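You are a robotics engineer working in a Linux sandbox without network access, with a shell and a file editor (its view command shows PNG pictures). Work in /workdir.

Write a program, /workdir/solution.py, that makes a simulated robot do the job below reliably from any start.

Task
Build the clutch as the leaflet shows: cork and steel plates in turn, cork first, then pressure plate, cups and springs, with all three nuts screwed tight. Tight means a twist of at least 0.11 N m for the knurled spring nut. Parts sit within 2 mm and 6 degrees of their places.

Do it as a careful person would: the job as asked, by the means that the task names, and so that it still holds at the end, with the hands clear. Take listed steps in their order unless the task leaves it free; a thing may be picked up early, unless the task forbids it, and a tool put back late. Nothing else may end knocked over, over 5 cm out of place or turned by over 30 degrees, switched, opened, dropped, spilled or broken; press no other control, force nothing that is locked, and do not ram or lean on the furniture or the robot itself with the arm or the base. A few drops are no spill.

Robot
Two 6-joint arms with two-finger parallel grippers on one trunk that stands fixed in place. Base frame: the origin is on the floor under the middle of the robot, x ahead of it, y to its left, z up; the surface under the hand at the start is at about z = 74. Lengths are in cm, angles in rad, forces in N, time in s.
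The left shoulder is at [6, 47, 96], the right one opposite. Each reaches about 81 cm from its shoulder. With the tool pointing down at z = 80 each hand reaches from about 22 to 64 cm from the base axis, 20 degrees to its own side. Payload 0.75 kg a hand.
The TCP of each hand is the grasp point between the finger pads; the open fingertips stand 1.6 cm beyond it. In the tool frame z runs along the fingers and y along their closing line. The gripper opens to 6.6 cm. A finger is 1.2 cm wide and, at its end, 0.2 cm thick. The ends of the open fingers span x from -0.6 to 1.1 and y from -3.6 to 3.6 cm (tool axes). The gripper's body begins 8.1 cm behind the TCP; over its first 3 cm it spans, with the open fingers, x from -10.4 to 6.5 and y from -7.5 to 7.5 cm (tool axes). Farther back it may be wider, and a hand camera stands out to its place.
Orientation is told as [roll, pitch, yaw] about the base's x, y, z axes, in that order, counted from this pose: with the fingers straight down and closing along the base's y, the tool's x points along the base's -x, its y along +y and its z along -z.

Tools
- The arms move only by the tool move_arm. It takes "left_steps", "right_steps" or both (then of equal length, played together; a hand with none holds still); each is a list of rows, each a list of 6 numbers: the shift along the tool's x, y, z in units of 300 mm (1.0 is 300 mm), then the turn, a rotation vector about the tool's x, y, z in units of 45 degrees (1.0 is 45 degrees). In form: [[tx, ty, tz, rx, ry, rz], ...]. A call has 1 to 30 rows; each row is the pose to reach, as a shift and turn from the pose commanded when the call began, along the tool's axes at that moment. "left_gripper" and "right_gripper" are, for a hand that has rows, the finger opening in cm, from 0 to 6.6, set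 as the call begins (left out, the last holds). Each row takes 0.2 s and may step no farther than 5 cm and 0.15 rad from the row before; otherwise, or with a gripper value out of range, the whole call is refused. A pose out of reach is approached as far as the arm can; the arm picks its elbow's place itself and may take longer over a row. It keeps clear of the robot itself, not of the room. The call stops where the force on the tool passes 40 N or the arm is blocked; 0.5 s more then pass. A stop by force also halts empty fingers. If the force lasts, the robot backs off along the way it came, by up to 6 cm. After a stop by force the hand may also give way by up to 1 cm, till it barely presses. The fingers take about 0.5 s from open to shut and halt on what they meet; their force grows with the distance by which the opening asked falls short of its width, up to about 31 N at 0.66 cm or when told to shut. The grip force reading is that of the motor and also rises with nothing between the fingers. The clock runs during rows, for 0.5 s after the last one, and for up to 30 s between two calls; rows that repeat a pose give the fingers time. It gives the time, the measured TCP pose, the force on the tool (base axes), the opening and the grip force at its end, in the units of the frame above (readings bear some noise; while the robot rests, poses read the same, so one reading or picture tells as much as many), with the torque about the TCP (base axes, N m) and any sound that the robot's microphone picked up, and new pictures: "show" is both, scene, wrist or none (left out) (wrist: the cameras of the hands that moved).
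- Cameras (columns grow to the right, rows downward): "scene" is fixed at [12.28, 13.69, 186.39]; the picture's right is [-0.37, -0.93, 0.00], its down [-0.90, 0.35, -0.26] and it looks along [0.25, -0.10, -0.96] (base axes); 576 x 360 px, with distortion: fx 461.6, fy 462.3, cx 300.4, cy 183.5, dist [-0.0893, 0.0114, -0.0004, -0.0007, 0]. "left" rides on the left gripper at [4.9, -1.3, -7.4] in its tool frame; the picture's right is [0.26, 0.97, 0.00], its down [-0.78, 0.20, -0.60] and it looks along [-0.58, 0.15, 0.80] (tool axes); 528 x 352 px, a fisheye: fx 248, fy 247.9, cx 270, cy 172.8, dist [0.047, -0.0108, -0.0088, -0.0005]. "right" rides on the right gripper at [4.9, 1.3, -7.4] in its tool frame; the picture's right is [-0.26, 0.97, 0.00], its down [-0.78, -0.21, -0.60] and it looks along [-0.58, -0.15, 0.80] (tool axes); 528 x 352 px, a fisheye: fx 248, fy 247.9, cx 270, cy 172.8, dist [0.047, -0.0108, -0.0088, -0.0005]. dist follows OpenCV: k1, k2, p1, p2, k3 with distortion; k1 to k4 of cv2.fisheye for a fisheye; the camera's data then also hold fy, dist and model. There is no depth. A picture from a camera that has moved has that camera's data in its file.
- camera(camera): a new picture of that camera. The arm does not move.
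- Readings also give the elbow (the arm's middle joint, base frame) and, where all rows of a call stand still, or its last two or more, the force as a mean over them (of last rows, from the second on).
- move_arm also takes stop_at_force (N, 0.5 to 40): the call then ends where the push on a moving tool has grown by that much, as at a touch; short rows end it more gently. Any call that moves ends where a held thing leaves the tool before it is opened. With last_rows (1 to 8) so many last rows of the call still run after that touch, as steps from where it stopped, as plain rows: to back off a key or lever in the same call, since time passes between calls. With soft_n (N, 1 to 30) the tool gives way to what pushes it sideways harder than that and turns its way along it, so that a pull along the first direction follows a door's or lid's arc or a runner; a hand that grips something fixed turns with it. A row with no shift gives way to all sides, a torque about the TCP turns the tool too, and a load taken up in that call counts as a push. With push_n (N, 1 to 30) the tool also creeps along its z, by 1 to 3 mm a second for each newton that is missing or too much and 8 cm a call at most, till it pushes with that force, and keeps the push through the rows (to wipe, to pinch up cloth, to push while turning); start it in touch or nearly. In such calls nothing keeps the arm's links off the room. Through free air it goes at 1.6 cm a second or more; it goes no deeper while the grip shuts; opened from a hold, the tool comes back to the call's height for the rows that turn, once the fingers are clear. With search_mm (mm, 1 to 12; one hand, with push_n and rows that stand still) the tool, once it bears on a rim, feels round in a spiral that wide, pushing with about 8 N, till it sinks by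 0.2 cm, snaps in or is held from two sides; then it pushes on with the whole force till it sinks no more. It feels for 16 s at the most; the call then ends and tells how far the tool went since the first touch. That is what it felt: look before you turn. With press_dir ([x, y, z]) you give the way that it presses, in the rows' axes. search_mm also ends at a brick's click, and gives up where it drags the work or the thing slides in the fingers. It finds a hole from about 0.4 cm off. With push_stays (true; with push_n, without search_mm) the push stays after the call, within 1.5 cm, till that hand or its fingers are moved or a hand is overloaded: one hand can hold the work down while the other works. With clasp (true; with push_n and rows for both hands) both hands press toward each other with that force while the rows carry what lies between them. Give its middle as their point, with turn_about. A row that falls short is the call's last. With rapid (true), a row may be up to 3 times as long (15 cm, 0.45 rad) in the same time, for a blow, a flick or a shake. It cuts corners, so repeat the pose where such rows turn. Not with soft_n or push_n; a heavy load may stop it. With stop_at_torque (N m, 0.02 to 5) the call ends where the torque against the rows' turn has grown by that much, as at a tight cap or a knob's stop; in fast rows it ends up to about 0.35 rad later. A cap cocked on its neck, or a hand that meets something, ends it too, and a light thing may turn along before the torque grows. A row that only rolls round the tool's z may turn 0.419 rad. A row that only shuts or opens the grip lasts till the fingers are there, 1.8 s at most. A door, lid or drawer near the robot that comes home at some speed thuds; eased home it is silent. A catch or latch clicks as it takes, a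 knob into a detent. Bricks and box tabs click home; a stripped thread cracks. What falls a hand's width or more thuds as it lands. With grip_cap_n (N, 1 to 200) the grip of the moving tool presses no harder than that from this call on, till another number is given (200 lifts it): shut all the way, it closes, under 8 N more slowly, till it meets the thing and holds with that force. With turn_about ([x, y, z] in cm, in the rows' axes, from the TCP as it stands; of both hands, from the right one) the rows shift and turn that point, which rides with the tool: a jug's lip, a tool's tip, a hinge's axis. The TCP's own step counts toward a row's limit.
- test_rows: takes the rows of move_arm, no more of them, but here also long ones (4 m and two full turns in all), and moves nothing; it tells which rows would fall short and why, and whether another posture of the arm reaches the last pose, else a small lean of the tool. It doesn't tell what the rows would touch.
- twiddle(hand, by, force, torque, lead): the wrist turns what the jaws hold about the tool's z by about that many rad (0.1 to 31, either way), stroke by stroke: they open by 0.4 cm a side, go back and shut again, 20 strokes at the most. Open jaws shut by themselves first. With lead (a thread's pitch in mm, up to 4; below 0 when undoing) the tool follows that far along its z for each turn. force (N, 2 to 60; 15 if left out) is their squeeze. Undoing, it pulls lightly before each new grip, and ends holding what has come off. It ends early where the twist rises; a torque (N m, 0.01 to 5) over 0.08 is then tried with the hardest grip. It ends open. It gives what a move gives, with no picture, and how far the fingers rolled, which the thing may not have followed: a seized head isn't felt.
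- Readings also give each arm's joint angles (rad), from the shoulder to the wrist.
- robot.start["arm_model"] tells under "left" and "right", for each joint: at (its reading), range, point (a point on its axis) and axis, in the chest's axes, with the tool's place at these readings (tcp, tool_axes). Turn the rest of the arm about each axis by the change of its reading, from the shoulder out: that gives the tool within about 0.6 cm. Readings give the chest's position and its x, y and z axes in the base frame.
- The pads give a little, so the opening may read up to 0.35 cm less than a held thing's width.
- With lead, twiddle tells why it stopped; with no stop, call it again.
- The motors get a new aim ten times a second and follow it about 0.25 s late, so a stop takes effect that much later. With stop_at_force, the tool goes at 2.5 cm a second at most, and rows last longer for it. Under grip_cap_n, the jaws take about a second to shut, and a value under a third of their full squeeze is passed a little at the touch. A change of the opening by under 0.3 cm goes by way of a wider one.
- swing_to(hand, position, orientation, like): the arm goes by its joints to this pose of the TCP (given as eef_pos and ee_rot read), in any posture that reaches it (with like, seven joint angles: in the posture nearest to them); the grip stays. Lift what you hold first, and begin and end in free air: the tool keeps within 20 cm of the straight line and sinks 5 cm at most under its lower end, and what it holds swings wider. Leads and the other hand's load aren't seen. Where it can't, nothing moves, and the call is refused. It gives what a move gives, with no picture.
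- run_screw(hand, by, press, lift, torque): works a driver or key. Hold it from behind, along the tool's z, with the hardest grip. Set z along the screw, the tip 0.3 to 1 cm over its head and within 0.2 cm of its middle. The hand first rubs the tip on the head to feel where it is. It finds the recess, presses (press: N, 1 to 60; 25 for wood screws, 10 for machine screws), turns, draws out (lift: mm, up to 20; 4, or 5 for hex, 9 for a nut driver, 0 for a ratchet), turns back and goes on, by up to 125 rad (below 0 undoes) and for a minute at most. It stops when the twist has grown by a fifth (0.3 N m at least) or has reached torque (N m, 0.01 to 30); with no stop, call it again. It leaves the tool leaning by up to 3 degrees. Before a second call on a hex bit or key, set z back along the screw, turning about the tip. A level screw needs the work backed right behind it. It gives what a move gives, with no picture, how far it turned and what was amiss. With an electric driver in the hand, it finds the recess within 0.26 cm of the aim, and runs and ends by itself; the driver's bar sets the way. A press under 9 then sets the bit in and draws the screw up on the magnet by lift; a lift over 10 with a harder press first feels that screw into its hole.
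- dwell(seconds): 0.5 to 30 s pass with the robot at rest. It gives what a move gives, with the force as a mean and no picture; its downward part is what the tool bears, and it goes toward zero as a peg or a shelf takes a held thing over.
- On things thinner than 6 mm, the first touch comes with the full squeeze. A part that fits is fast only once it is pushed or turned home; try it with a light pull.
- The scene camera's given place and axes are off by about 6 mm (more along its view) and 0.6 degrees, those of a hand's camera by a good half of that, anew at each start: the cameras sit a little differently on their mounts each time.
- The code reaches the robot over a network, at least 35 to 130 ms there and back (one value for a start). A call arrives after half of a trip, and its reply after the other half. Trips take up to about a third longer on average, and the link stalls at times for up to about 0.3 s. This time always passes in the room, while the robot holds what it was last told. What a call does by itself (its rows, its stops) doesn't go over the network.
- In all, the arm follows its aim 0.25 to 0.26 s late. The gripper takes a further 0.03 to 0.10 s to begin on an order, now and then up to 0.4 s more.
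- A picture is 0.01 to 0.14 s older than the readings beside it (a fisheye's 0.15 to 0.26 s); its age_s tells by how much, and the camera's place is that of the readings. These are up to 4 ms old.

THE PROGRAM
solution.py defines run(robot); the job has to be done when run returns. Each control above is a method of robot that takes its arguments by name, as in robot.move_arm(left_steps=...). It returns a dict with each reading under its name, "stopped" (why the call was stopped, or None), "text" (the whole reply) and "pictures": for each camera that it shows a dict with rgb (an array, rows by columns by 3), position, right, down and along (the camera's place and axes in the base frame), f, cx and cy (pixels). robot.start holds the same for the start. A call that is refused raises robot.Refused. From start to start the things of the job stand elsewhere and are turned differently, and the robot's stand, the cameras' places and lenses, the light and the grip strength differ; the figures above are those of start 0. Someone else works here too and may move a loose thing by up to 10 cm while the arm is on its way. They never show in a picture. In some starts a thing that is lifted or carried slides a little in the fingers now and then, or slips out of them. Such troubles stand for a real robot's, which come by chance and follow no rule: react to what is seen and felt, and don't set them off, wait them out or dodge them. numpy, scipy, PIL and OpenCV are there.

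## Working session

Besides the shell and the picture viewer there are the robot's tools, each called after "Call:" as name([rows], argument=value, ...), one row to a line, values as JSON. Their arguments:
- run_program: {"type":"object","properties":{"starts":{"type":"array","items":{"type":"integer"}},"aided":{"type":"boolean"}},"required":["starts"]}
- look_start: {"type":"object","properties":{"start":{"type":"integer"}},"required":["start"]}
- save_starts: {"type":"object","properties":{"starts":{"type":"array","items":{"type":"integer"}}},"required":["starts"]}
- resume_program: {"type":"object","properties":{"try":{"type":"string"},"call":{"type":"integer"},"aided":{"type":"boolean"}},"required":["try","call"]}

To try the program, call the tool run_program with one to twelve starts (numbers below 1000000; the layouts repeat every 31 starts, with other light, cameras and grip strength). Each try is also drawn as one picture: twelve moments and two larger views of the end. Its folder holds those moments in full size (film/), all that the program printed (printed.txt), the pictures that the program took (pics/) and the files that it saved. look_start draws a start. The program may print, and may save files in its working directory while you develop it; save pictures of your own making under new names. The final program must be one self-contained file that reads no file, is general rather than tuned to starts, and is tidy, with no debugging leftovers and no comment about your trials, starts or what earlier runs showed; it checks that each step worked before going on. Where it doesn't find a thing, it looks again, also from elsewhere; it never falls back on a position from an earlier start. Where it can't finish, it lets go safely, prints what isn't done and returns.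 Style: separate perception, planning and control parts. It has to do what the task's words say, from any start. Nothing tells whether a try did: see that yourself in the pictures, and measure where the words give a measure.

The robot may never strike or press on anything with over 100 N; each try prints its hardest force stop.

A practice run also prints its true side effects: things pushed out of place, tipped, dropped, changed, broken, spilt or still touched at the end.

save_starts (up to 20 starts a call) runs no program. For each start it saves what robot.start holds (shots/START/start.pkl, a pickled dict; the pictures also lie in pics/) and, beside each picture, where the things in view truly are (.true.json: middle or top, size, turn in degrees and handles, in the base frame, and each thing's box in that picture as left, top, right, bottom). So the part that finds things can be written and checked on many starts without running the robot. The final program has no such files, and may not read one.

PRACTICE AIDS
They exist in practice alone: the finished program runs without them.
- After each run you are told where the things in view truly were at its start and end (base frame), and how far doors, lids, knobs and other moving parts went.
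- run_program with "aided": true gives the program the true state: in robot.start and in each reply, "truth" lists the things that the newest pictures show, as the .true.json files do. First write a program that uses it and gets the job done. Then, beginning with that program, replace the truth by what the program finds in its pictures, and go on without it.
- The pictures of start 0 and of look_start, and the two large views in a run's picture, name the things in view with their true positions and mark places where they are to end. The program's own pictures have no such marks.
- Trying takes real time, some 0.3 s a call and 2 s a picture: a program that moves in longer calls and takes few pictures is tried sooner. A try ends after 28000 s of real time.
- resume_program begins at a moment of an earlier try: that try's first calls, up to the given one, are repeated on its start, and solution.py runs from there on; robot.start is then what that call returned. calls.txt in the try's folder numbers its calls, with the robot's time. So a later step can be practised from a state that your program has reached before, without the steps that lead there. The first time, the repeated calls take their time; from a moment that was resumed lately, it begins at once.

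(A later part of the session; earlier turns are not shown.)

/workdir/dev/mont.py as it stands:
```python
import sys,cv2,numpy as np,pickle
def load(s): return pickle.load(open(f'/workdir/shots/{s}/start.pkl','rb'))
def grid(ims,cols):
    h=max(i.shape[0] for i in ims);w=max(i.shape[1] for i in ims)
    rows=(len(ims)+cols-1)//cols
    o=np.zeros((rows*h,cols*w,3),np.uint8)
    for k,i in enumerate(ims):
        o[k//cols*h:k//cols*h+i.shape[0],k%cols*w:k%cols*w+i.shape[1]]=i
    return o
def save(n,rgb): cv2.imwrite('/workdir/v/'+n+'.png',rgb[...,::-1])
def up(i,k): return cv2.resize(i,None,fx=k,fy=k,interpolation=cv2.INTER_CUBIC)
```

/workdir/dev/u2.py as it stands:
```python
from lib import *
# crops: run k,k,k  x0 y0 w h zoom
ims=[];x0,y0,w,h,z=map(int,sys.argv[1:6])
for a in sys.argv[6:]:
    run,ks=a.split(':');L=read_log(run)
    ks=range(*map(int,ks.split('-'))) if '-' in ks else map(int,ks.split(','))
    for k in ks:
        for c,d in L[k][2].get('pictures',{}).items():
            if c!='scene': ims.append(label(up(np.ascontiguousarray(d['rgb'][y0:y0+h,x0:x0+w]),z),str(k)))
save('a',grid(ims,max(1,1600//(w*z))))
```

View /workdir/v/a.png

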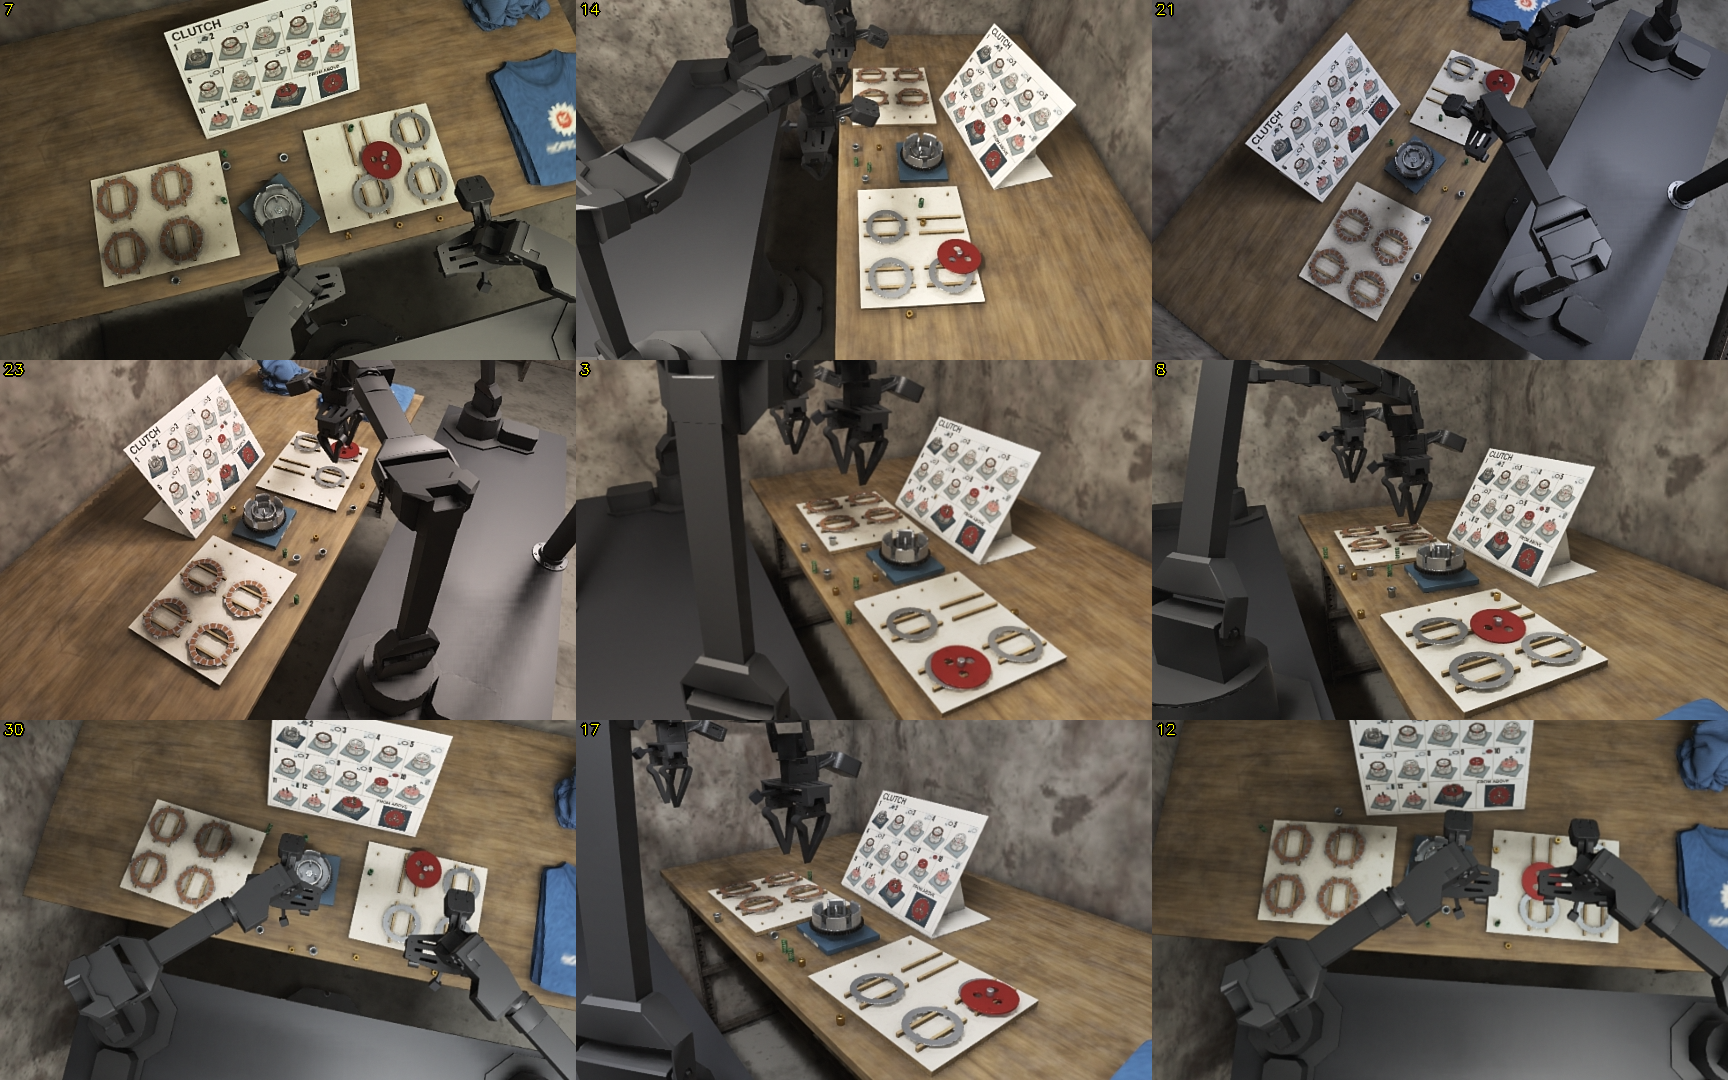

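```bash
cd /workdir/dev; echo $PYTHONPATH; python3 u2.py 90 40 380 310 1 024_start62:101,103 024_start65:143,145 024_start66:85,87 024_start79:91,93 024_start86:149,151 024_start92:95,97; sed -n 1,260p ../src/b_shapes.py
```

```text
# --------------------------------------------------------------------------
# Perception: the shapes of things, as the edges that an eye sees of them
#
# edges(eye) gives points, tangents and whether each is in sight, all in the
# thing's own frame.
# --------------------------------------------------------------------------

def arc(radius, height, count, start=0.0, end=2 * np.pi, centre=(0, 0)):
    angle = start + (np.arange(count) + 0.5) / count * (end - start)
    cos, sin, zero = np.cos(angle), np.sin(angle), np.zeros(count)
    return (np.c_[centre[0] + radius * cos, centre[1] + radius * sin, zero + height],
            np.c_[-sin, cos, zero])


def line(start, end, count):
    start, end = np.array(start, float), np.array(end, float)
    share = (np.arange(count)[:, None] + 0.5) / count
    return start + share * (end - start), np.tile(unit(end - start), (count, 1))


def joined(pieces):
    return tuple(np.concatenate(column) for column in zip(*pieces))


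def repeated(pieces, count):
    """Edges copied evenly round the z axis."""
    points, tangents = joined(pieces)
    turns = [rot_z(2 * np.pi * k / count).T for k in range(count)]
    return joined([(points @ r, tangents @ r) for r in turns])


def rectangle(low, high, height, count):
    corners = [(low[0], low[1]), (high[0], low[1]), (high[0], high[1]), (low[0], high[1])]
    return joined([line((*corners[k - 1], height), (*corners[k], height), count) for k in range(4)])


def flanks(eye, radius, low, high, count, centre=(0, 0)):
    """The two outline edges of an upright cylinder."""
    offset = eye[:2] - np.asarray(centre)
    spread = np.arccos(min(radius / (np.hypot(*offset) + 1e-9), 1.0))
    bearing = np.arctan2(offset[1], offset[0])
    feet = [centre + radius * heading(bearing + side * spread)[:2] for side in (-1, 1)]
    return joined([line((*foot, low), (*foot, high), count) for foot in feet])


def sight_at(points, eye, height):
    """Where the lines of sight from points to the eye pass a height."""
    share = (height - points[:, 2]) / (eye[2] - points[:, 2])
    return points + share[:, None] * (eye - points)


def everything(edges):
    return (*edges, np.ones(len(edges[0]), bool))


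def screened(screens, place, points, eye):
    """Whether any of some things hides each point of a shape that stands at a place."""
    hidden = np.zeros(len(points), bool)
    for screen in screens:
        local = inverse(screen.pose) @ place
        hidden |= screen.shape.hides(apply(local, points), apply(local, eye))
    return hidden


class Thing:
    """Something in the room: its shape and where it was last seen."""

    def __init__(self, shape, place):
        self.shape, self.pose = shape, place


class Screened:
    """A shape near a place, less the edges that other things hide from one camera."""

    def __init__(self, shape, place, screens, camera):
        eye = apply(inverse(place), camera[:3, 3])
        self.shape, self.open = shape, ~screened(screens, place, shape.edges(eye)[0], eye)

    def edges(self, eye):
        points, tangents, seen = self.shape.edges(eye)
        return points, tangents, seen & self.open


class Fingertips:
    """The outlines of the two fingertips, in the tool's frame."""

    far, near, end, thick = -0.15, 0.8, 1.6, 0.27
    far_slope, near_slope, toe_in, back_slope = 0.36, 0.207, 0.1, 0.415

    def __init__(self, gap):
        self.gap = gap

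    def corners(self, side, rise):
        """Far and near corners of the pad, then of the back, at a height over the tip."""
        pad = self.gap / 2 + self.toe_in * rise
        back = self.gap / 2 + min(self.thick + self.back_slope * rise, 2.5)
        return np.array([(x, side * y, self.end - rise) for y in (pad, back) for x in (
            self.far - self.far_slope * rise, self.near + self.near_slope * rise)])

    def edges(self, eye):
        pieces = []
        for side in (-1, 1):
            tip, upper = self.corners(side, 0), self.corners(side, 2.5)
            pieces += [line(tip[0], tip[1], 10), line(tip[0], upper[0], 14), line(tip[3], upper[3], 14)]
        return everything(joined(pieces))

    def hulls(self):
        """Convex pieces that enclose the fingers."""
        for side in (-1, 1):
            yield np.r_[self.corners(side, 0), self.corners(side, 5.4)]
            yield np.r_[self.corners(side, 4), self.corners(side, 8.5)]
            yield np.array([(x, side * (self.gap / 2 + y), z) for y in (0.4, 2.45) for x, z in (
                (1.8, -3.8), (2.65, -4.6), (2.95, -5.2), (2.9, -5.9), (2.2, -7.5), (0, -7.5))])


class Tray:
    """A white board with four pairs of rails; its frame lies on the table amid the rails."""

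    name, size = "tray", 24.0
    half_depth, inner, outer, top, peg_top = 13.55, 19.65, 13.45, 1.4, 2.3
    rail_top, rail_half_length, rail_half_width, rail_spacing = 2.3, 5.5, 0.3, 2.2
    slot_x, slot_y = 6.8, 6.9

    def __init__(self, side):
        self.side = side

    def bounds(self):
        ends = sorted((self.side * self.outer, -self.side * self.inner))
        return np.array([-self.half_depth, ends[0]]), np.array([self.half_depth, ends[1]])

    def slots(self):
        return np.array([(x * self.slot_x, y * self.slot_y) for x in (-1, 1) for y in (-1, 1)])

    def rails(self):
        return np.array([slot + (0, side * self.rail_spacing) for slot in self.slots() for side in (-1, 1)])

    def pegs(self):
        return np.array([(x, -16.8 * self.side) for x in np.linspace(-10.4, 10.4, 4 + self.side)])

    def spots(self):
        """The corners and the pegs, which look like small parts from afar."""
        low, high = self.bounds()
        return np.r_[list(itertools.product(*zip(low + 0.6, high - 0.6))), self.pegs()]

    def rests(self):
        """Where a plate can lie clear of the board: on two rails, or on a rail and a corner peg."""
        return np.r_[self.slots(), [(x, -12.55 * self.side) for x in (-9.75, 9.75)]]

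    def sidings(self):
        """Where a plate can lie on the table just beyond the board's outer edge."""
        return [(x, self.side * (self.outer + 6.6)) for x in (-7, -1, 5)]

    def distance(self, points):
        low, high = self.bounds()
        rail = np.array([self.rail_half_length, self.rail_half_width, self.rail_top])
        rails = box_distance(points[:, None] - np.c_[self.rails(), np.zeros(8)], -rail, rail)
        pegs = cylinder_distance(points[:, None] - np.c_[self.pegs(), np.zeros(4 + self.side)], 0.25, 0, self.peg_top)
        return np.c_[box_distance(points, (*low, 0), (*high, self.top)), rails, pegs].min(axis=1)

    def outline(self):
        rails = [line((x - 3, y, 0), (x + 3, y, 0), 8) for x, y in self.rails()]
        return joined([rectangle(*self.bounds(), 0, 50)] + rails)

    def edges(self, eye):
        pieces = [rectangle(*self.bounds(), self.top, 50)]
        for x, y in self.rails():
            for side in (-1, 1):
                edge = y + side * self.rail_half_width
                pieces.append(line((x - 2.4, edge, self.rail_top), (x + 2.4, edge, self.rail_top), 5))
        return everything(joined(pieces))


class Leaflet:
    """A board that leans back on a stand; its frame lies amid its lower edge, with x to the back."""

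    name, size = "leaflet", 38.0
    half_width, length, lean, foot = 21.0, 29.7, 30 * DEG, 0.7

    def board(self):
        return pose(rot_y(self.lean), (0, 0, self.foot))

    def corners(self):
        return apply(self.board(), [(0, side * self.half_width, rise) for side, rise in (
            (-1, 0), (1, 0), (1, self.length), (-1, self.length))])

    def hulls(self):
        """The leaflet but for its lowest strip, before which a part may stand."""
        return [self.corners() + (2.5, 0, 3)]

    def edges(self, eye):
        corners = self.corners()
        return everything(joined([line(corners[k - 1], corners[k], 40) for k in range(4)]))

    def distance(self, points):
        return box_distance(apply(inverse(self.board()), points),
                            (0, -self.half_width, -10), (25, self.half_width, self.length))


class Part:
    """What the loose parts share: they are round and reach from `bottom` to `top` along their z."""

    def hides(self, points, eye):
        """Whether the part lies between each point and the eye."""
        hidden = np.zeros(len(points), bool)
        for height in np.linspace(self.bottom, self.top, 2 + int((self.top - self.bottom) / 0.5)):
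            between = (height - points[:, 2]) * np.sign(eye[2] - height) > 0.08
            hidden |= between & (self.distance(sight_at(points, eye, height)) < 0.08)
        return hidden

    def hulls(self):
        return [self.extent()]

    def extent(self):
        """Points round the part's widest."""
        return np.concatenate([arc(self.size - 0.3, height, 12)[0] for height in (self.bottom, self.top)])


class Plate(Part):
    """What the plates share; a plate's frame lies on its top."""

    size, top, reversible, drop, close_look = 5.7, 0.0, False, 0.1, 20
    seated_merit, most_hang, touch_radius = 0.25, 0.35, 4.3

    @property
    def bottom(self):
        return -self.thick

    def outline(self):
        return joined([arc(self.inner, 0, 60), arc(self.outer, 0, 80)])

    def distance(self, points):
        return np.maximum(cylinder_distance(points, self.outer, -self.thick, 0),
                          self.inner - np.hypot(points[:, 0], points[:, 1]))


class CorkPlate(Plate):
    """A ring with six outer tabs and eighteen cork pads."""

    name, symmetry = "cork plate", 6
    inner, outer, thick = 3.75, 5.08, 0.3
    tab_end, tab_half_width = 5.56, 0.585
    pad_inner, pad_outer, pad_half_angle = 3.76, 5.04, 8 * DEG

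    def edges(self, eye):
        half, inside, outside = self.pad_half_angle, self.pad_inner, self.pad_outer
        pad = [arc(outside, 0, 4, -half, half), arc(inside, 0, 3, -half, half)]
        pad += [line((inside + 0.1) * heading(a), (outside - 0.1) * heading(a), 3) for a in (-half, half)]
        width, level = self.tab_half_width, -0.08
        tab = [arc(self.tab_end, level, 5, -0.08, 0.08)]
        tab += [line((outside + 0.1, y, level), (self.tab_end - 0.1, y, level), 2) for y in (-width, width)]
        return everything(joined([repeated(pad, 18), repeated(tab, 6)]))


class SteelPlate(Plate):
    """A ring with six inner teeth."""

    name, symmetry = "steel plate", 6
    inner, outer, thick = 3.61, 4.955, 0.2
    tooth_end, tooth_half_width = 3.31, 0.4
```

View /workdir/v/a.png

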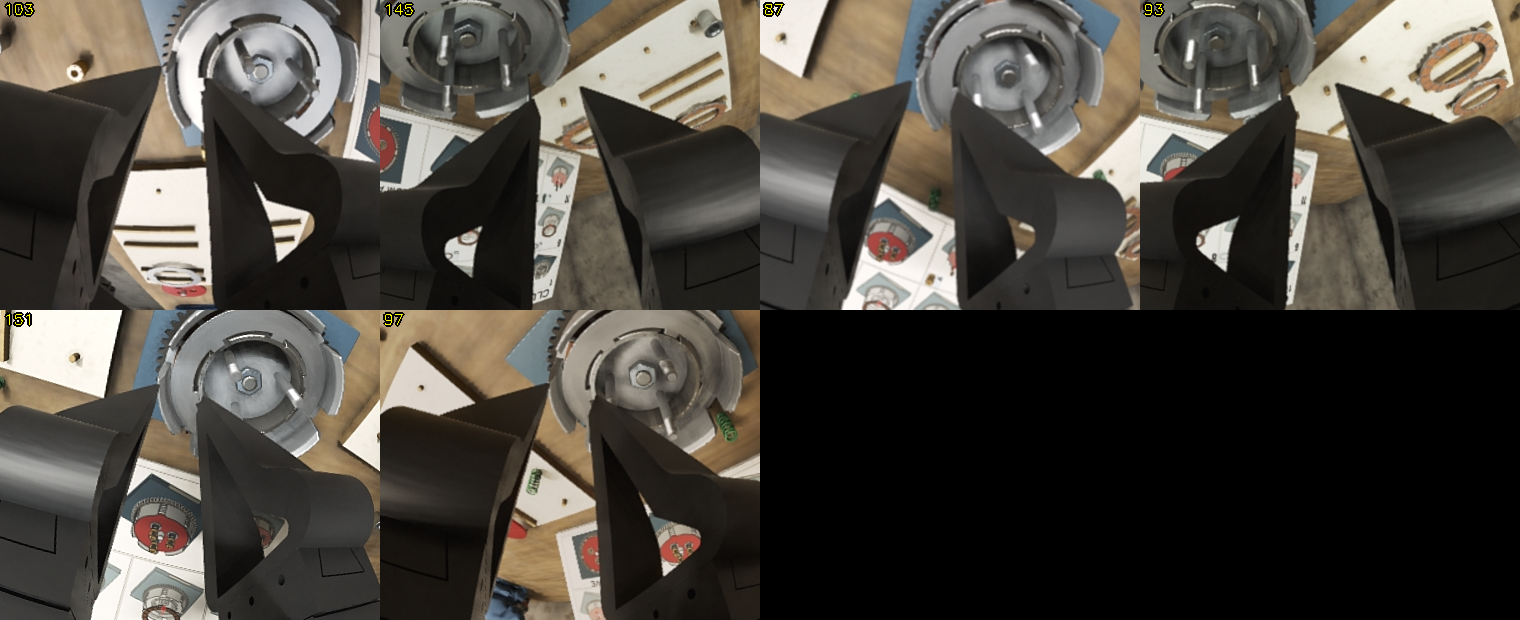

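```bash
cd /workdir/dev; cat rp.py; sed -n 1,200p lib.py; sed -n 260,478p ../src/b_shapes.py
```

```text
"""replay a run's own solution.py against its log; pickles the Job at the given call numbers: rp.py RUN n1 n2 ..."""
import sys,os,pickle,types
run=sys.argv[1];marks=sorted(map(int,sys.argv[2:]));D='/workdir/runs/'+run
os.makedirs('/tmp/rp/'+run,exist_ok=True);os.chdir('/tmp/rp/'+run)
f=open(D+'/log.pkl','rb')
class Refused(Exception): pass
class Done(BaseException): pass
m=types.ModuleType('sol');sys.modules['sol']=m;exec(compile(open(D+'/solution.py').read(),'sol','exec'),m.__dict__)
if os.path.exists(D+'/modes.txt'): m.MODES={m.START:open(D+'/modes.txt').read()}
m.LIMIT=1e9
jobs=[];init=m.Job.__init__
def I(s,r): init(s,r);jobs.append(s)
m.Job.__init__=I
class P(pickle.Pickler):
    def persistent_id(s,o): return 'robot' if isinstance(o,(m.Logged,R)) else None
class R:
    Refused=Refused
    def __init__(s): s.start=pickle.load(f)[2];s.n=0
    def __getattr__(s,name):
        if name.startswith('_'): raise AttributeError(name)
        def call(**kw):
            if s.n in marks:
                P(open('job_%d.pkl'%s.n,'wb')).dump(jobs[0]);print('saved',s.n)
                if s.n==marks[-1]: raise Done
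            s.n+=1;n,k,r=pickle.load(f)
            assert n==name and k.keys()==kw.keys(),(s.n,'diverged')
            if isinstance(r,str): raise Refused(r)
            return r
        return call
try: m.run(R())
except Done: pass
import os,glob,pickle,json,sys
os.environ['OPENBLAS_NUM_THREADS']='1'
for f in sorted(glob.glob('/workdir/src/*.py')): exec(compile(open(f).read(),f,'exec'))
from mont import load,grid,save,up
np.set_printoptions(suppress=True,linewidth=200,precision=2)
def read_cam(d):
    u,_,v=np.linalg.svd(np.c_[d['right'],d['down'],d['along']]);return pose(u@v,d['position'])
def overlay(pic,items,k=3,crop=None,mask=False,gamma=1):
    im=(255*(np.clip(pic.colour,0,255)/255)**gamma).astype(np.uint8)
    if mask: im[pic.free==0]=im[pic.free==0]//2+np.array([0,0,100],np.uint8)
    im=up(im,k).copy();U=[]
    for it,col in zip(items,[(0,255,0),(255,0,255),(0,255,255),(255,255,0)]*9):
        P,D,s=it[0].edges(pic.eye_in(it[1]));u=pic.project(apply(it[1],P[s]));u=u[pic.shows(u)];U.append(u)
        for a in u: cv2.circle(im,tuple(int(v) for v in ((a+.5)*k-.5)*4),3,col,-1,cv2.LINE_AA,2)
    if crop:
        u=np.concatenate(U);c=((u.min(0)+u.max(0))/2 if len(u) else np.array([264,100]))
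        x0=int(np.clip(c[0]-crop[0]/2,0,528-crop[0]));y0=int(np.clip(c[1]-crop[1]/2,0,352-crop[1]))
        im=im[y0*k:(y0+crop[1])*k,x0*k:(x0+crop[0])*k]
    return np.ascontiguousarray(im)
def label(im,t):
    cv2.putText(im,t,(3,14),0,.5,(0,0,0),3);cv2.putText(im,t,(3,14),0,.5,(255,255,0),1);return im
def shape_bundle(views,names,prior,spreads=(2,1.5,1,1,.8,.7,.7),sig=.3):
    """views: [pic, shape, guess, pose]; tunes class attributes"""
    cls=type(views[0][1]);x0=np.array([getattr(cls,n) for n in names],float)
    for sp in spreads:
        H=np.eye(len(names))/sig**2;x=np.array([getattr(cls,n) for n in names],float);b=H@(x0-x)
        for v in views:
            pic,sh,g,T=v;f=fit_shape(pic,sh,g,prior,(sp,),T);v[3]=T=f.pose
            eye=pic.eye_in(T);P,D,s=sh.edges(eye);s=s&pic.shows(pic.project(apply(T,P)))
            if s.sum()<8: continue
            m,w,J,_=edge_offsets(pic,T,P[s],D[s],sp);S=[];w=w*.15
            for n in names:
                a=getattr(cls,n);setattr(cls,n,a+1e-4);S.append(np.sum(J[:,:3]*(sh.edges(eye)[0]-P)[s],1)/1e-4);setattr(cls,n,a)
            S=np.array(S).T;A=np.linalg.inv(J.T*w@J+prior);C=S.T*w@J
            H+=S.T*w@S-C@A@C.T;b+=S.T*w@m-C@A@(J.T*w@m+prior@step_between(T,g))
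        for n,v in zip(names,x+np.linalg.solve(H,b)): setattr(cls,n,float(v))
    print(', '.join('%s %.3f(%.3f)'%(n,getattr(cls,n),e) for n,e in zip(names,np.sqrt(np.diag(np.linalg.inv(H))))))
def start_pic(S,h):
    d=S['pictures'][h];pic=Picture(d,read_cam(d));f=find_fingertips(pic,read_tool(S,h),S[h+'_finger_gap'])
    for hull in Fingertips(S[h+'_finger_gap']).hulls(): pic.hide(apply(f.pose,hull))
    return pic
def read_log(path):
    L=[]
    with open(glob.glob('/workdir/runs/%s/log.pkl'%path)[0],'rb') as f:
        while True:
            try: L.append(pickle.load(f))
            except EOFError: return L
def shots_of(L,cal):
    return [Shot(h,cal.linkage[h].joints(read_tool(r,h)),r[h+'_finger_gap'],r['pictures'][h]) for n,kw,r in L if isinstance(r,dict) for h in SIDES if h in r.get('pictures',{})]
def standing(p): return flat_pose(p[0,3],p[1,3],TABLE,yaw_of(p))
def calibrate(L,most=40):
    S=L[0][2];cal=Calibration(S);SH=shots_of(L,cal);tr={};B=None
    for sh in SH[:2]:
        side=SIDES[sh.hand];cal.learn_mount(sh);pic=cal.picture(sh);f=find_tray(pic,Tray(side),np.array([48,10+32*side,74.]),22)
        tr[sh.hand]=Thing(Tray(side),standing(f.pose));cal.note(sh,pic,tr[sh.hand],f)
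    cal.solve(4)
    for k,sh in enumerate(SH[2:most]):
        pic=cal.picture(sh)
        for t in tr.values():
            if pic.shows(pic.project(apply(t.pose,t.shape.edges(None)[0]))).mean()<.35: continue
            f=nearby_fit(pic,t.shape,t.pose,doubt(1,1,2,2))
            if merit(f)<.6: f=max(f,find_tray(pic,t.shape,t.pose[:3,3],5),key=merit)
            if merit(f)>.55: cal.note(sh,pic,t,f)
        cal.solve(2)
    return cal,SH,tr
def all_truth(L):
    things=[]
    for n,kw,r in L:
        for t in (r.get('truth',[]) if isinstance(r,dict) else []):
            things=[o for o in things if np.linalg.norm(np.array(o['centre'])-t['centre'])>.6 or o['name']!=t['name']]+[t]
    return things
KIND={'cork plate':CorkPlate,'steel plate':SteelPlate,'pressure plate':PressurePlate,'spring cup':Cup,'clutch spring':Spring,'knurled spring nut':Nut}
class _U(pickle.Unpickler):
    def persistent_load(s,i): return None
    def find_class(s,m,n):
        if m=='<run_path>': return globals().get(n) or type(n,(),{})
        return super().find_class(m,n)
def state(run,n): return _U(open(glob.glob('/workdir/runs/%s*/state_%d.pkl'%(run,n))[0],'rb')).load()[1]
def survey_data(run):
    p=sorted(glob.glob('/workdir/runs/%s/state_*.pkl'%run),key=lambda p:int(p.split('_')[-1][:-4]))[0]
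    sc,shots=_U(open(p,'rb')).load()[1][:2];L=read_log(run)[:27]
    return sc,shots,all_truth(L)
def saved(run,k=0): return _U(open(sorted(glob.glob('/workdir/runs/%s/state_*.pkl'%run),key=lambda p:int(p.split('_')[-1][:-4]))[k],'rb')).load()[1]

def note(*a): pass
def tell(T): return '%s yaw %.1f lean %.1f' % (T[:3, 3].round(2), yaw_of(T) / DEG, lean_of(T) / DEG)
def true_near(*a): return ''
def in_tool(a, b): return np.r_[b[:3, 3] - a[:3, 3], turn_vector(b[:3, :3] @ a[:3, :3].T) / DEG]
class _J(pickle.Unpickler):
    def persistent_load(s,i): return None
    def find_class(s,m,n): return globals()[n] if m=='sol' else super().find_class(m,n)
def job_at(run,n): return _J(open('/tmp/rp/%s/job_%d.pkl'%(run,n),'rb')).load()
def shot_at(L,cal,k):
    r=L[k][2];h=[h for h in SIDES if h in r.get('pictures',{})][0]
    return Shot(h,cal.linkage[h].joints(read_tool(r,h)),r[h+'_finger_gap'],r['pictures'][h])

    def edges(self, eye):
        width = self.tooth_half_width
        sector = [arc(self.inner, 0, 14, 0.16, np.pi / 3 - 0.16), arc(self.tooth_end, 0, 5, -0.09, 0.09),
                  arc(self.outer, 0, 22, 0, np.pi / 3)]
        sector += [line((self.tooth_end + 0.05, y, 0), (self.inner - 0.08, y, 0), 3) for y in (-width, width)]
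        return everything(repeated(sector, 6))


class PressurePlate(Plate):
    """A red disc with three holes and a knob."""

    name, symmetry = "pressure plate", 3
    inner, outer, thick = 1.0, 5.1, 0.38
    hole, hole_circle, knob, top = 0.84, 2.11, 0.6, 1.2

    def holes(self):
        return np.array([self.hole_circle * heading(k * 2 * np.pi / 3) for k in range(3)])

    def outline(self):
        return arc(self.outer, 0, 90)

    def distance(self, points):
        off_holes = np.linalg.norm(points[:, None, :2] - self.holes()[:, :2], axis=2).min(axis=1)
        return np.minimum(np.maximum(cylinder_distance(points, self.outer, -self.thick, 0), self.hole - off_holes),
                          cylinder_distance(points, self.knob, 0, self.top))

    def edges(self, eye):
        holes = repeated([arc(self.hole, 0, 24, centre=(self.hole_circle, 0))], 3)
        points, tangents = joined([arc(self.outer, 0, 90), holes])
        rim = np.arange(len(points)) < 90
        outward = np.c_[tangents[:, 1], -tangents[:, 0]] * np.where(rim, 1, -1)[:, None]
        side_shows = np.sum(outward * (eye - points)[:, :2], axis=1) > 0
        points[side_shows, 2] = -self.thick
        seen = np.ones(len(points), bool)
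        for height in (0.4, 0.8, self.top):
            seen &= np.hypot(*sight_at(points, eye, height)[:, :2].T) > self.knob + 0.1
        return points, tangents, seen


class Basket:
    """The slotted basket with hub and studs on its blue base; its frame lies on the table."""

    name, symmetry, size = "clutch basket", 1, 12.0
    base_x, base_y, base_top = 7.6, 6.8, 1.5
    gear, floor = 6.4, 4.2
    wall_inner, wall_outer, wall_top, wall_shoulder = 5.21, 5.6, 6.73, 6.6
    slot_half_width, slot_mouth = 0.66, 0.95
    hub_inner, hub_outer, hub_top, hub_ribs = 3.03, 3.3, 5.95, 3.62
    stud, stud_circle, stud_top, first_stud = 0.25, 2.11, 8.6, np.pi / 2

    def __init__(self):
        self.mounted = []

    @property
    def level(self):
        """The height of the plates put in so far."""
        return max([self.floor] + [part.pose[2, 3] for part in self.mounted if isinstance(part.shape, Plate)])

    def studs(self):
        return np.array([self.stud_circle * heading(self.first_stud + k * 2 * np.pi / 3)[:2] for k in range(3)])

    def outline(self):
        return joined([arc(self.wall_outer, 0, 60), arc(self.wall_inner, 0, 40)])

    def hulls(self):
        base = itertools.product((-self.base_x, self.base_x), (-self.base_y, self.base_y), (0, self.base_top))
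        return [np.array(list(base)), np.concatenate([arc(radius, height, 12)[0] for radius, height in (
            (self.gear + 0.2, 2), (self.wall_outer + 0.2, self.wall_top), (self.stud_circle + 0.5, self.stud_top))])]

    def off_slot(self, points):
        """How far points lie from the middle of the nearest slot."""
        angle = wrap(np.arctan2(points[..., 1], points[..., 0]), np.pi / 3)
        return np.abs(np.hypot(points[..., 0], points[..., 1]) * np.sin(angle))

    def distance(self, points):
        """A rough distance, for a hand that passes by."""
        return np.minimum.reduce([
            box_distance(points, (-self.base_x, -self.base_y, 0), (self.base_x, self.base_y, self.base_top)),
            cylinder_distance(points, self.gear + 0.2, 0, self.floor),
            cylinder_distance(points, self.wall_outer, 0, self.wall_top),
            cylinder_distance(points, self.stud_circle + 0.8, 0, self.stud_top + 0.5)])

    def close_distance(self, points, but=None):
        """The distance for fingers that reach in; `but` leaves out one stud with what is on it."""
        radius = np.hypot(points[:, 0], points[:, 1])
        wall = np.maximum.reduce([cylinder_distance(points, self.wall_outer, 0, self.wall_top),
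                                  self.wall_inner - radius, self.slot_half_width + 0.1 - self.off_slot(points)])
        hub = np.maximum(cylinder_distance(points, self.hub_outer, 0, self.hub_top), self.hub_inner - radius)
        others = [centre for k, centre in enumerate(self.studs()) if k != but]
        studs = [cylinder_distance(points - (*centre, 0), self.stud, 0, self.stud_top) for centre in others]
        parts = [part.shape.distance(apply(inverse(part.pose), points)) for part in self.mounted
                 if but is None or np.hypot(*(part.pose[:2, 3] - self.studs()[but])) > 1]
        return np.minimum.reduce([wall, hub, cylinder_distance(points, self.gear, 0, self.floor)] + studs + parts)

    def stud_edges(self, eye, lowest):
        pieces = []
        for centre in self.studs():
            pieces += [flanks(eye, self.stud, lowest, self.stud_top - 0.2, 8, centre),
                       arc(self.stud, self.stud_top, 8, centre=centre)]
        return joined(pieces)

    def wall_edges(self):
        mouth, half = self.slot_mouth / self.wall_outer + 0.02, self.slot_half_width
        sector = [arc(self.wall_outer, self.wall_top, 20, mouth, np.pi / 3 - mouth),
                  arc(self.wall_inner, self.wall_shoulder, 8, mouth, np.pi / 3 - mouth)]
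        for radius, y in itertools.product((self.wall_inner, self.wall_outer), (-half, half)):
            x = np.sqrt(radius ** 2 - y ** 2)
            sector.append(line((x, y, self.floor + 0.1), (x, y, self.wall_shoulder - 0.1), 6))
        return repeated(sector, 6)

    def solid(self, points):
        radius, height = np.hypot(points[..., 0], points[..., 1]), points[..., 2]
        top = np.interp(radius, (self.wall_inner, self.wall_outer), (self.wall_shoulder, self.wall_top))
        wall = ((radius > self.wall_inner + 0.02) & (radius < self.wall_outer - 0.02)
                & (height < top - 0.02) & (self.off_slot(points) > self.slot_half_width + 0.02))
        hub = (radius > self.hub_inner + 0.02) & (radius < self.hub_outer - 0.02) & (height < self.hub_top - 0.02)
        pack = (radius < self.wall_inner) & (height < self.level - 0.1)
        return wall | hub | pack | ((radius < self.gear) & (height < self.floor - 0.1))

    def hides(self, points, eye):
        sight = (eye - points) / np.maximum(eye[2] - points[:, 2:], 1.0)
        rises = np.linspace(0.2, 2.45, 22) ** 2
        hidden = self.solid(points[:, None] + rises[None, :, None] * sight[:, None]).any(axis=1)
        return hidden | screened(self.mounted[7:], np.eye(4), points, eye)

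    def edges(self, eye):
        points, tangents = joined([
            rectangle((-self.base_x, -self.base_y), (self.base_x, self.base_y), self.base_top, 24),
            self.wall_edges(), self.stud_edges(eye, 6.0),
            arc(self.hub_inner, self.hub_top, 60), arc(self.hub_outer, self.hub_top, 60)])
        return points, tangents, ~self.hides(points, eye)


class Sleeve(Part):
    """What cups, springs and nuts share: a round body with a bore; its frame lies at its middle.

    profile() gives the barrels (radius, low, high) that make the body and the circles (radius, height)
    that show on its outside; `tint` is the range of its redness and yellowness.
    """

    size, symmetry, close_look = 1.5, 0, 14
    seated_merit, most_hang, touch_radius = 0.1, 0.7, 0.9

    @property
    def top(self):
        return self.length / 2

    @property
    def bottom(self):
        return -self.length / 2

    def rests(self):
        """The poses in which the part can stand or lie on a level at height zero."""
        ends = [pose(rot_x(flip), self.top * UP) for flip in ((0,) if self.reversible else (0, np.pi))]
        lying = rot_y(np.pi / 2 - (self.rim - self.radius) / (self.length - 0.2))
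        return ends + [pose(rot_z(yaw) @ lying, (self.rim + self.radius) / 2 * UP)
                       for yaw in np.arange(0, 180 if self.reversible else 360, 15) * DEG]

    def edges(self, eye):
        barrels, circles = self.profile()
        bearing = np.arctan2(eye[1], eye[0])
        points, tangents = joined([arc(radius, height, 28, bearing, bearing + 2 * np.pi) for radius, height in circles] + [
            flanks(eye, radius, low + 0.1, high - 0.1, int(6 * (high - low))) for radius, low, high in barrels
            if high - low > 0.4])
        probes = points[:, None] + np.arange(0.35, 1.8, 0.15)[:, None] ** 2 * unit(eye - points)[:, None]
        seen = np.min([cylinder_distance(probes, *barrel) for barrel in barrels], axis=(0, 2)) > -0.015
        upper = eye[2] > 0
        end, bore = (self.top, self.bore) if upper else (self.bottom, self.lower_bore)
        mouth = arc(bore, end, 24)
        hole = arc(self.lower_bore if upper else self.bore, -end + self.floor, 16)
        return joined([(points, tangents, seen), (*mouth, np.full(24, abs(eye[2]) > 0.25 * np.linalg.norm(eye))),
                       (*hole, np.hypot(*sight_at(hole[0], eye, end)[:, :2].T) < bore - 0.1)])

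    def distance(self, points):
        return cylinder_distance(points, self.rim, self.bottom, self.top)


class Cup(Sleeve):
    """A grey cup with a flange at its top and a hole in its floor."""

    name, reversible = "spring cup", False
    radius, rim, length, bore, lower_bore, bevel, flange, floor = 0.8, 1.045, 2.0, 0.735, 0.335, 0.08, 0.15, 0.12
    grip, drop = 0.1, 0.8
    tint = (-0.15, -0.12), (0.06, 0.1)

    def profile(self):
        return ([(self.radius, self.bottom + self.bevel, self.top), (self.rim, self.top - self.flange, self.top)],
                [(self.rim, self.top - 0.01), (self.radius - self.bevel, self.bottom)])


class Spring(Sleeve):
    """A green coil."""

    name, reversible = "spring", True
    radius, rim, length, bore, lower_bore, bevel, floor = 0.62, 0.62, 3.0, 0.475, 0.475, 0.12, 0.0
    grip, drop = 0.45, 1.3
    tint = (-2.0, 0.05), (-0.25, 0.7)

    def profile(self):
        high = self.top - self.bevel
        return [(self.radius, -high, high)], [(self.radius, high), (self.radius, -high)]


class Nut(Sleeve):
    """A brass nut: a knurled barrel over a plain collar."""

    name, reversible = "nut", False
    radius, rim, length, bore, lower_bore, bevel, floor = 0.73, 0.73, 1.6, 0.34, 0.34, 0.085, 0.0
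    collar, shoulder = 0.665, -0.255
    grip, drop = 0.45, 0.0
    tint = (0.1, 0.52), (0.55, 2.0)

    def profile(self):
        face = self.radius - self.bevel
        return ([(self.radius, self.shoulder, self.top - self.bevel), (self.collar, self.bottom, self.top)],
                [(face, self.top), (self.radius, self.shoulder), (self.collar, self.bottom)])
```

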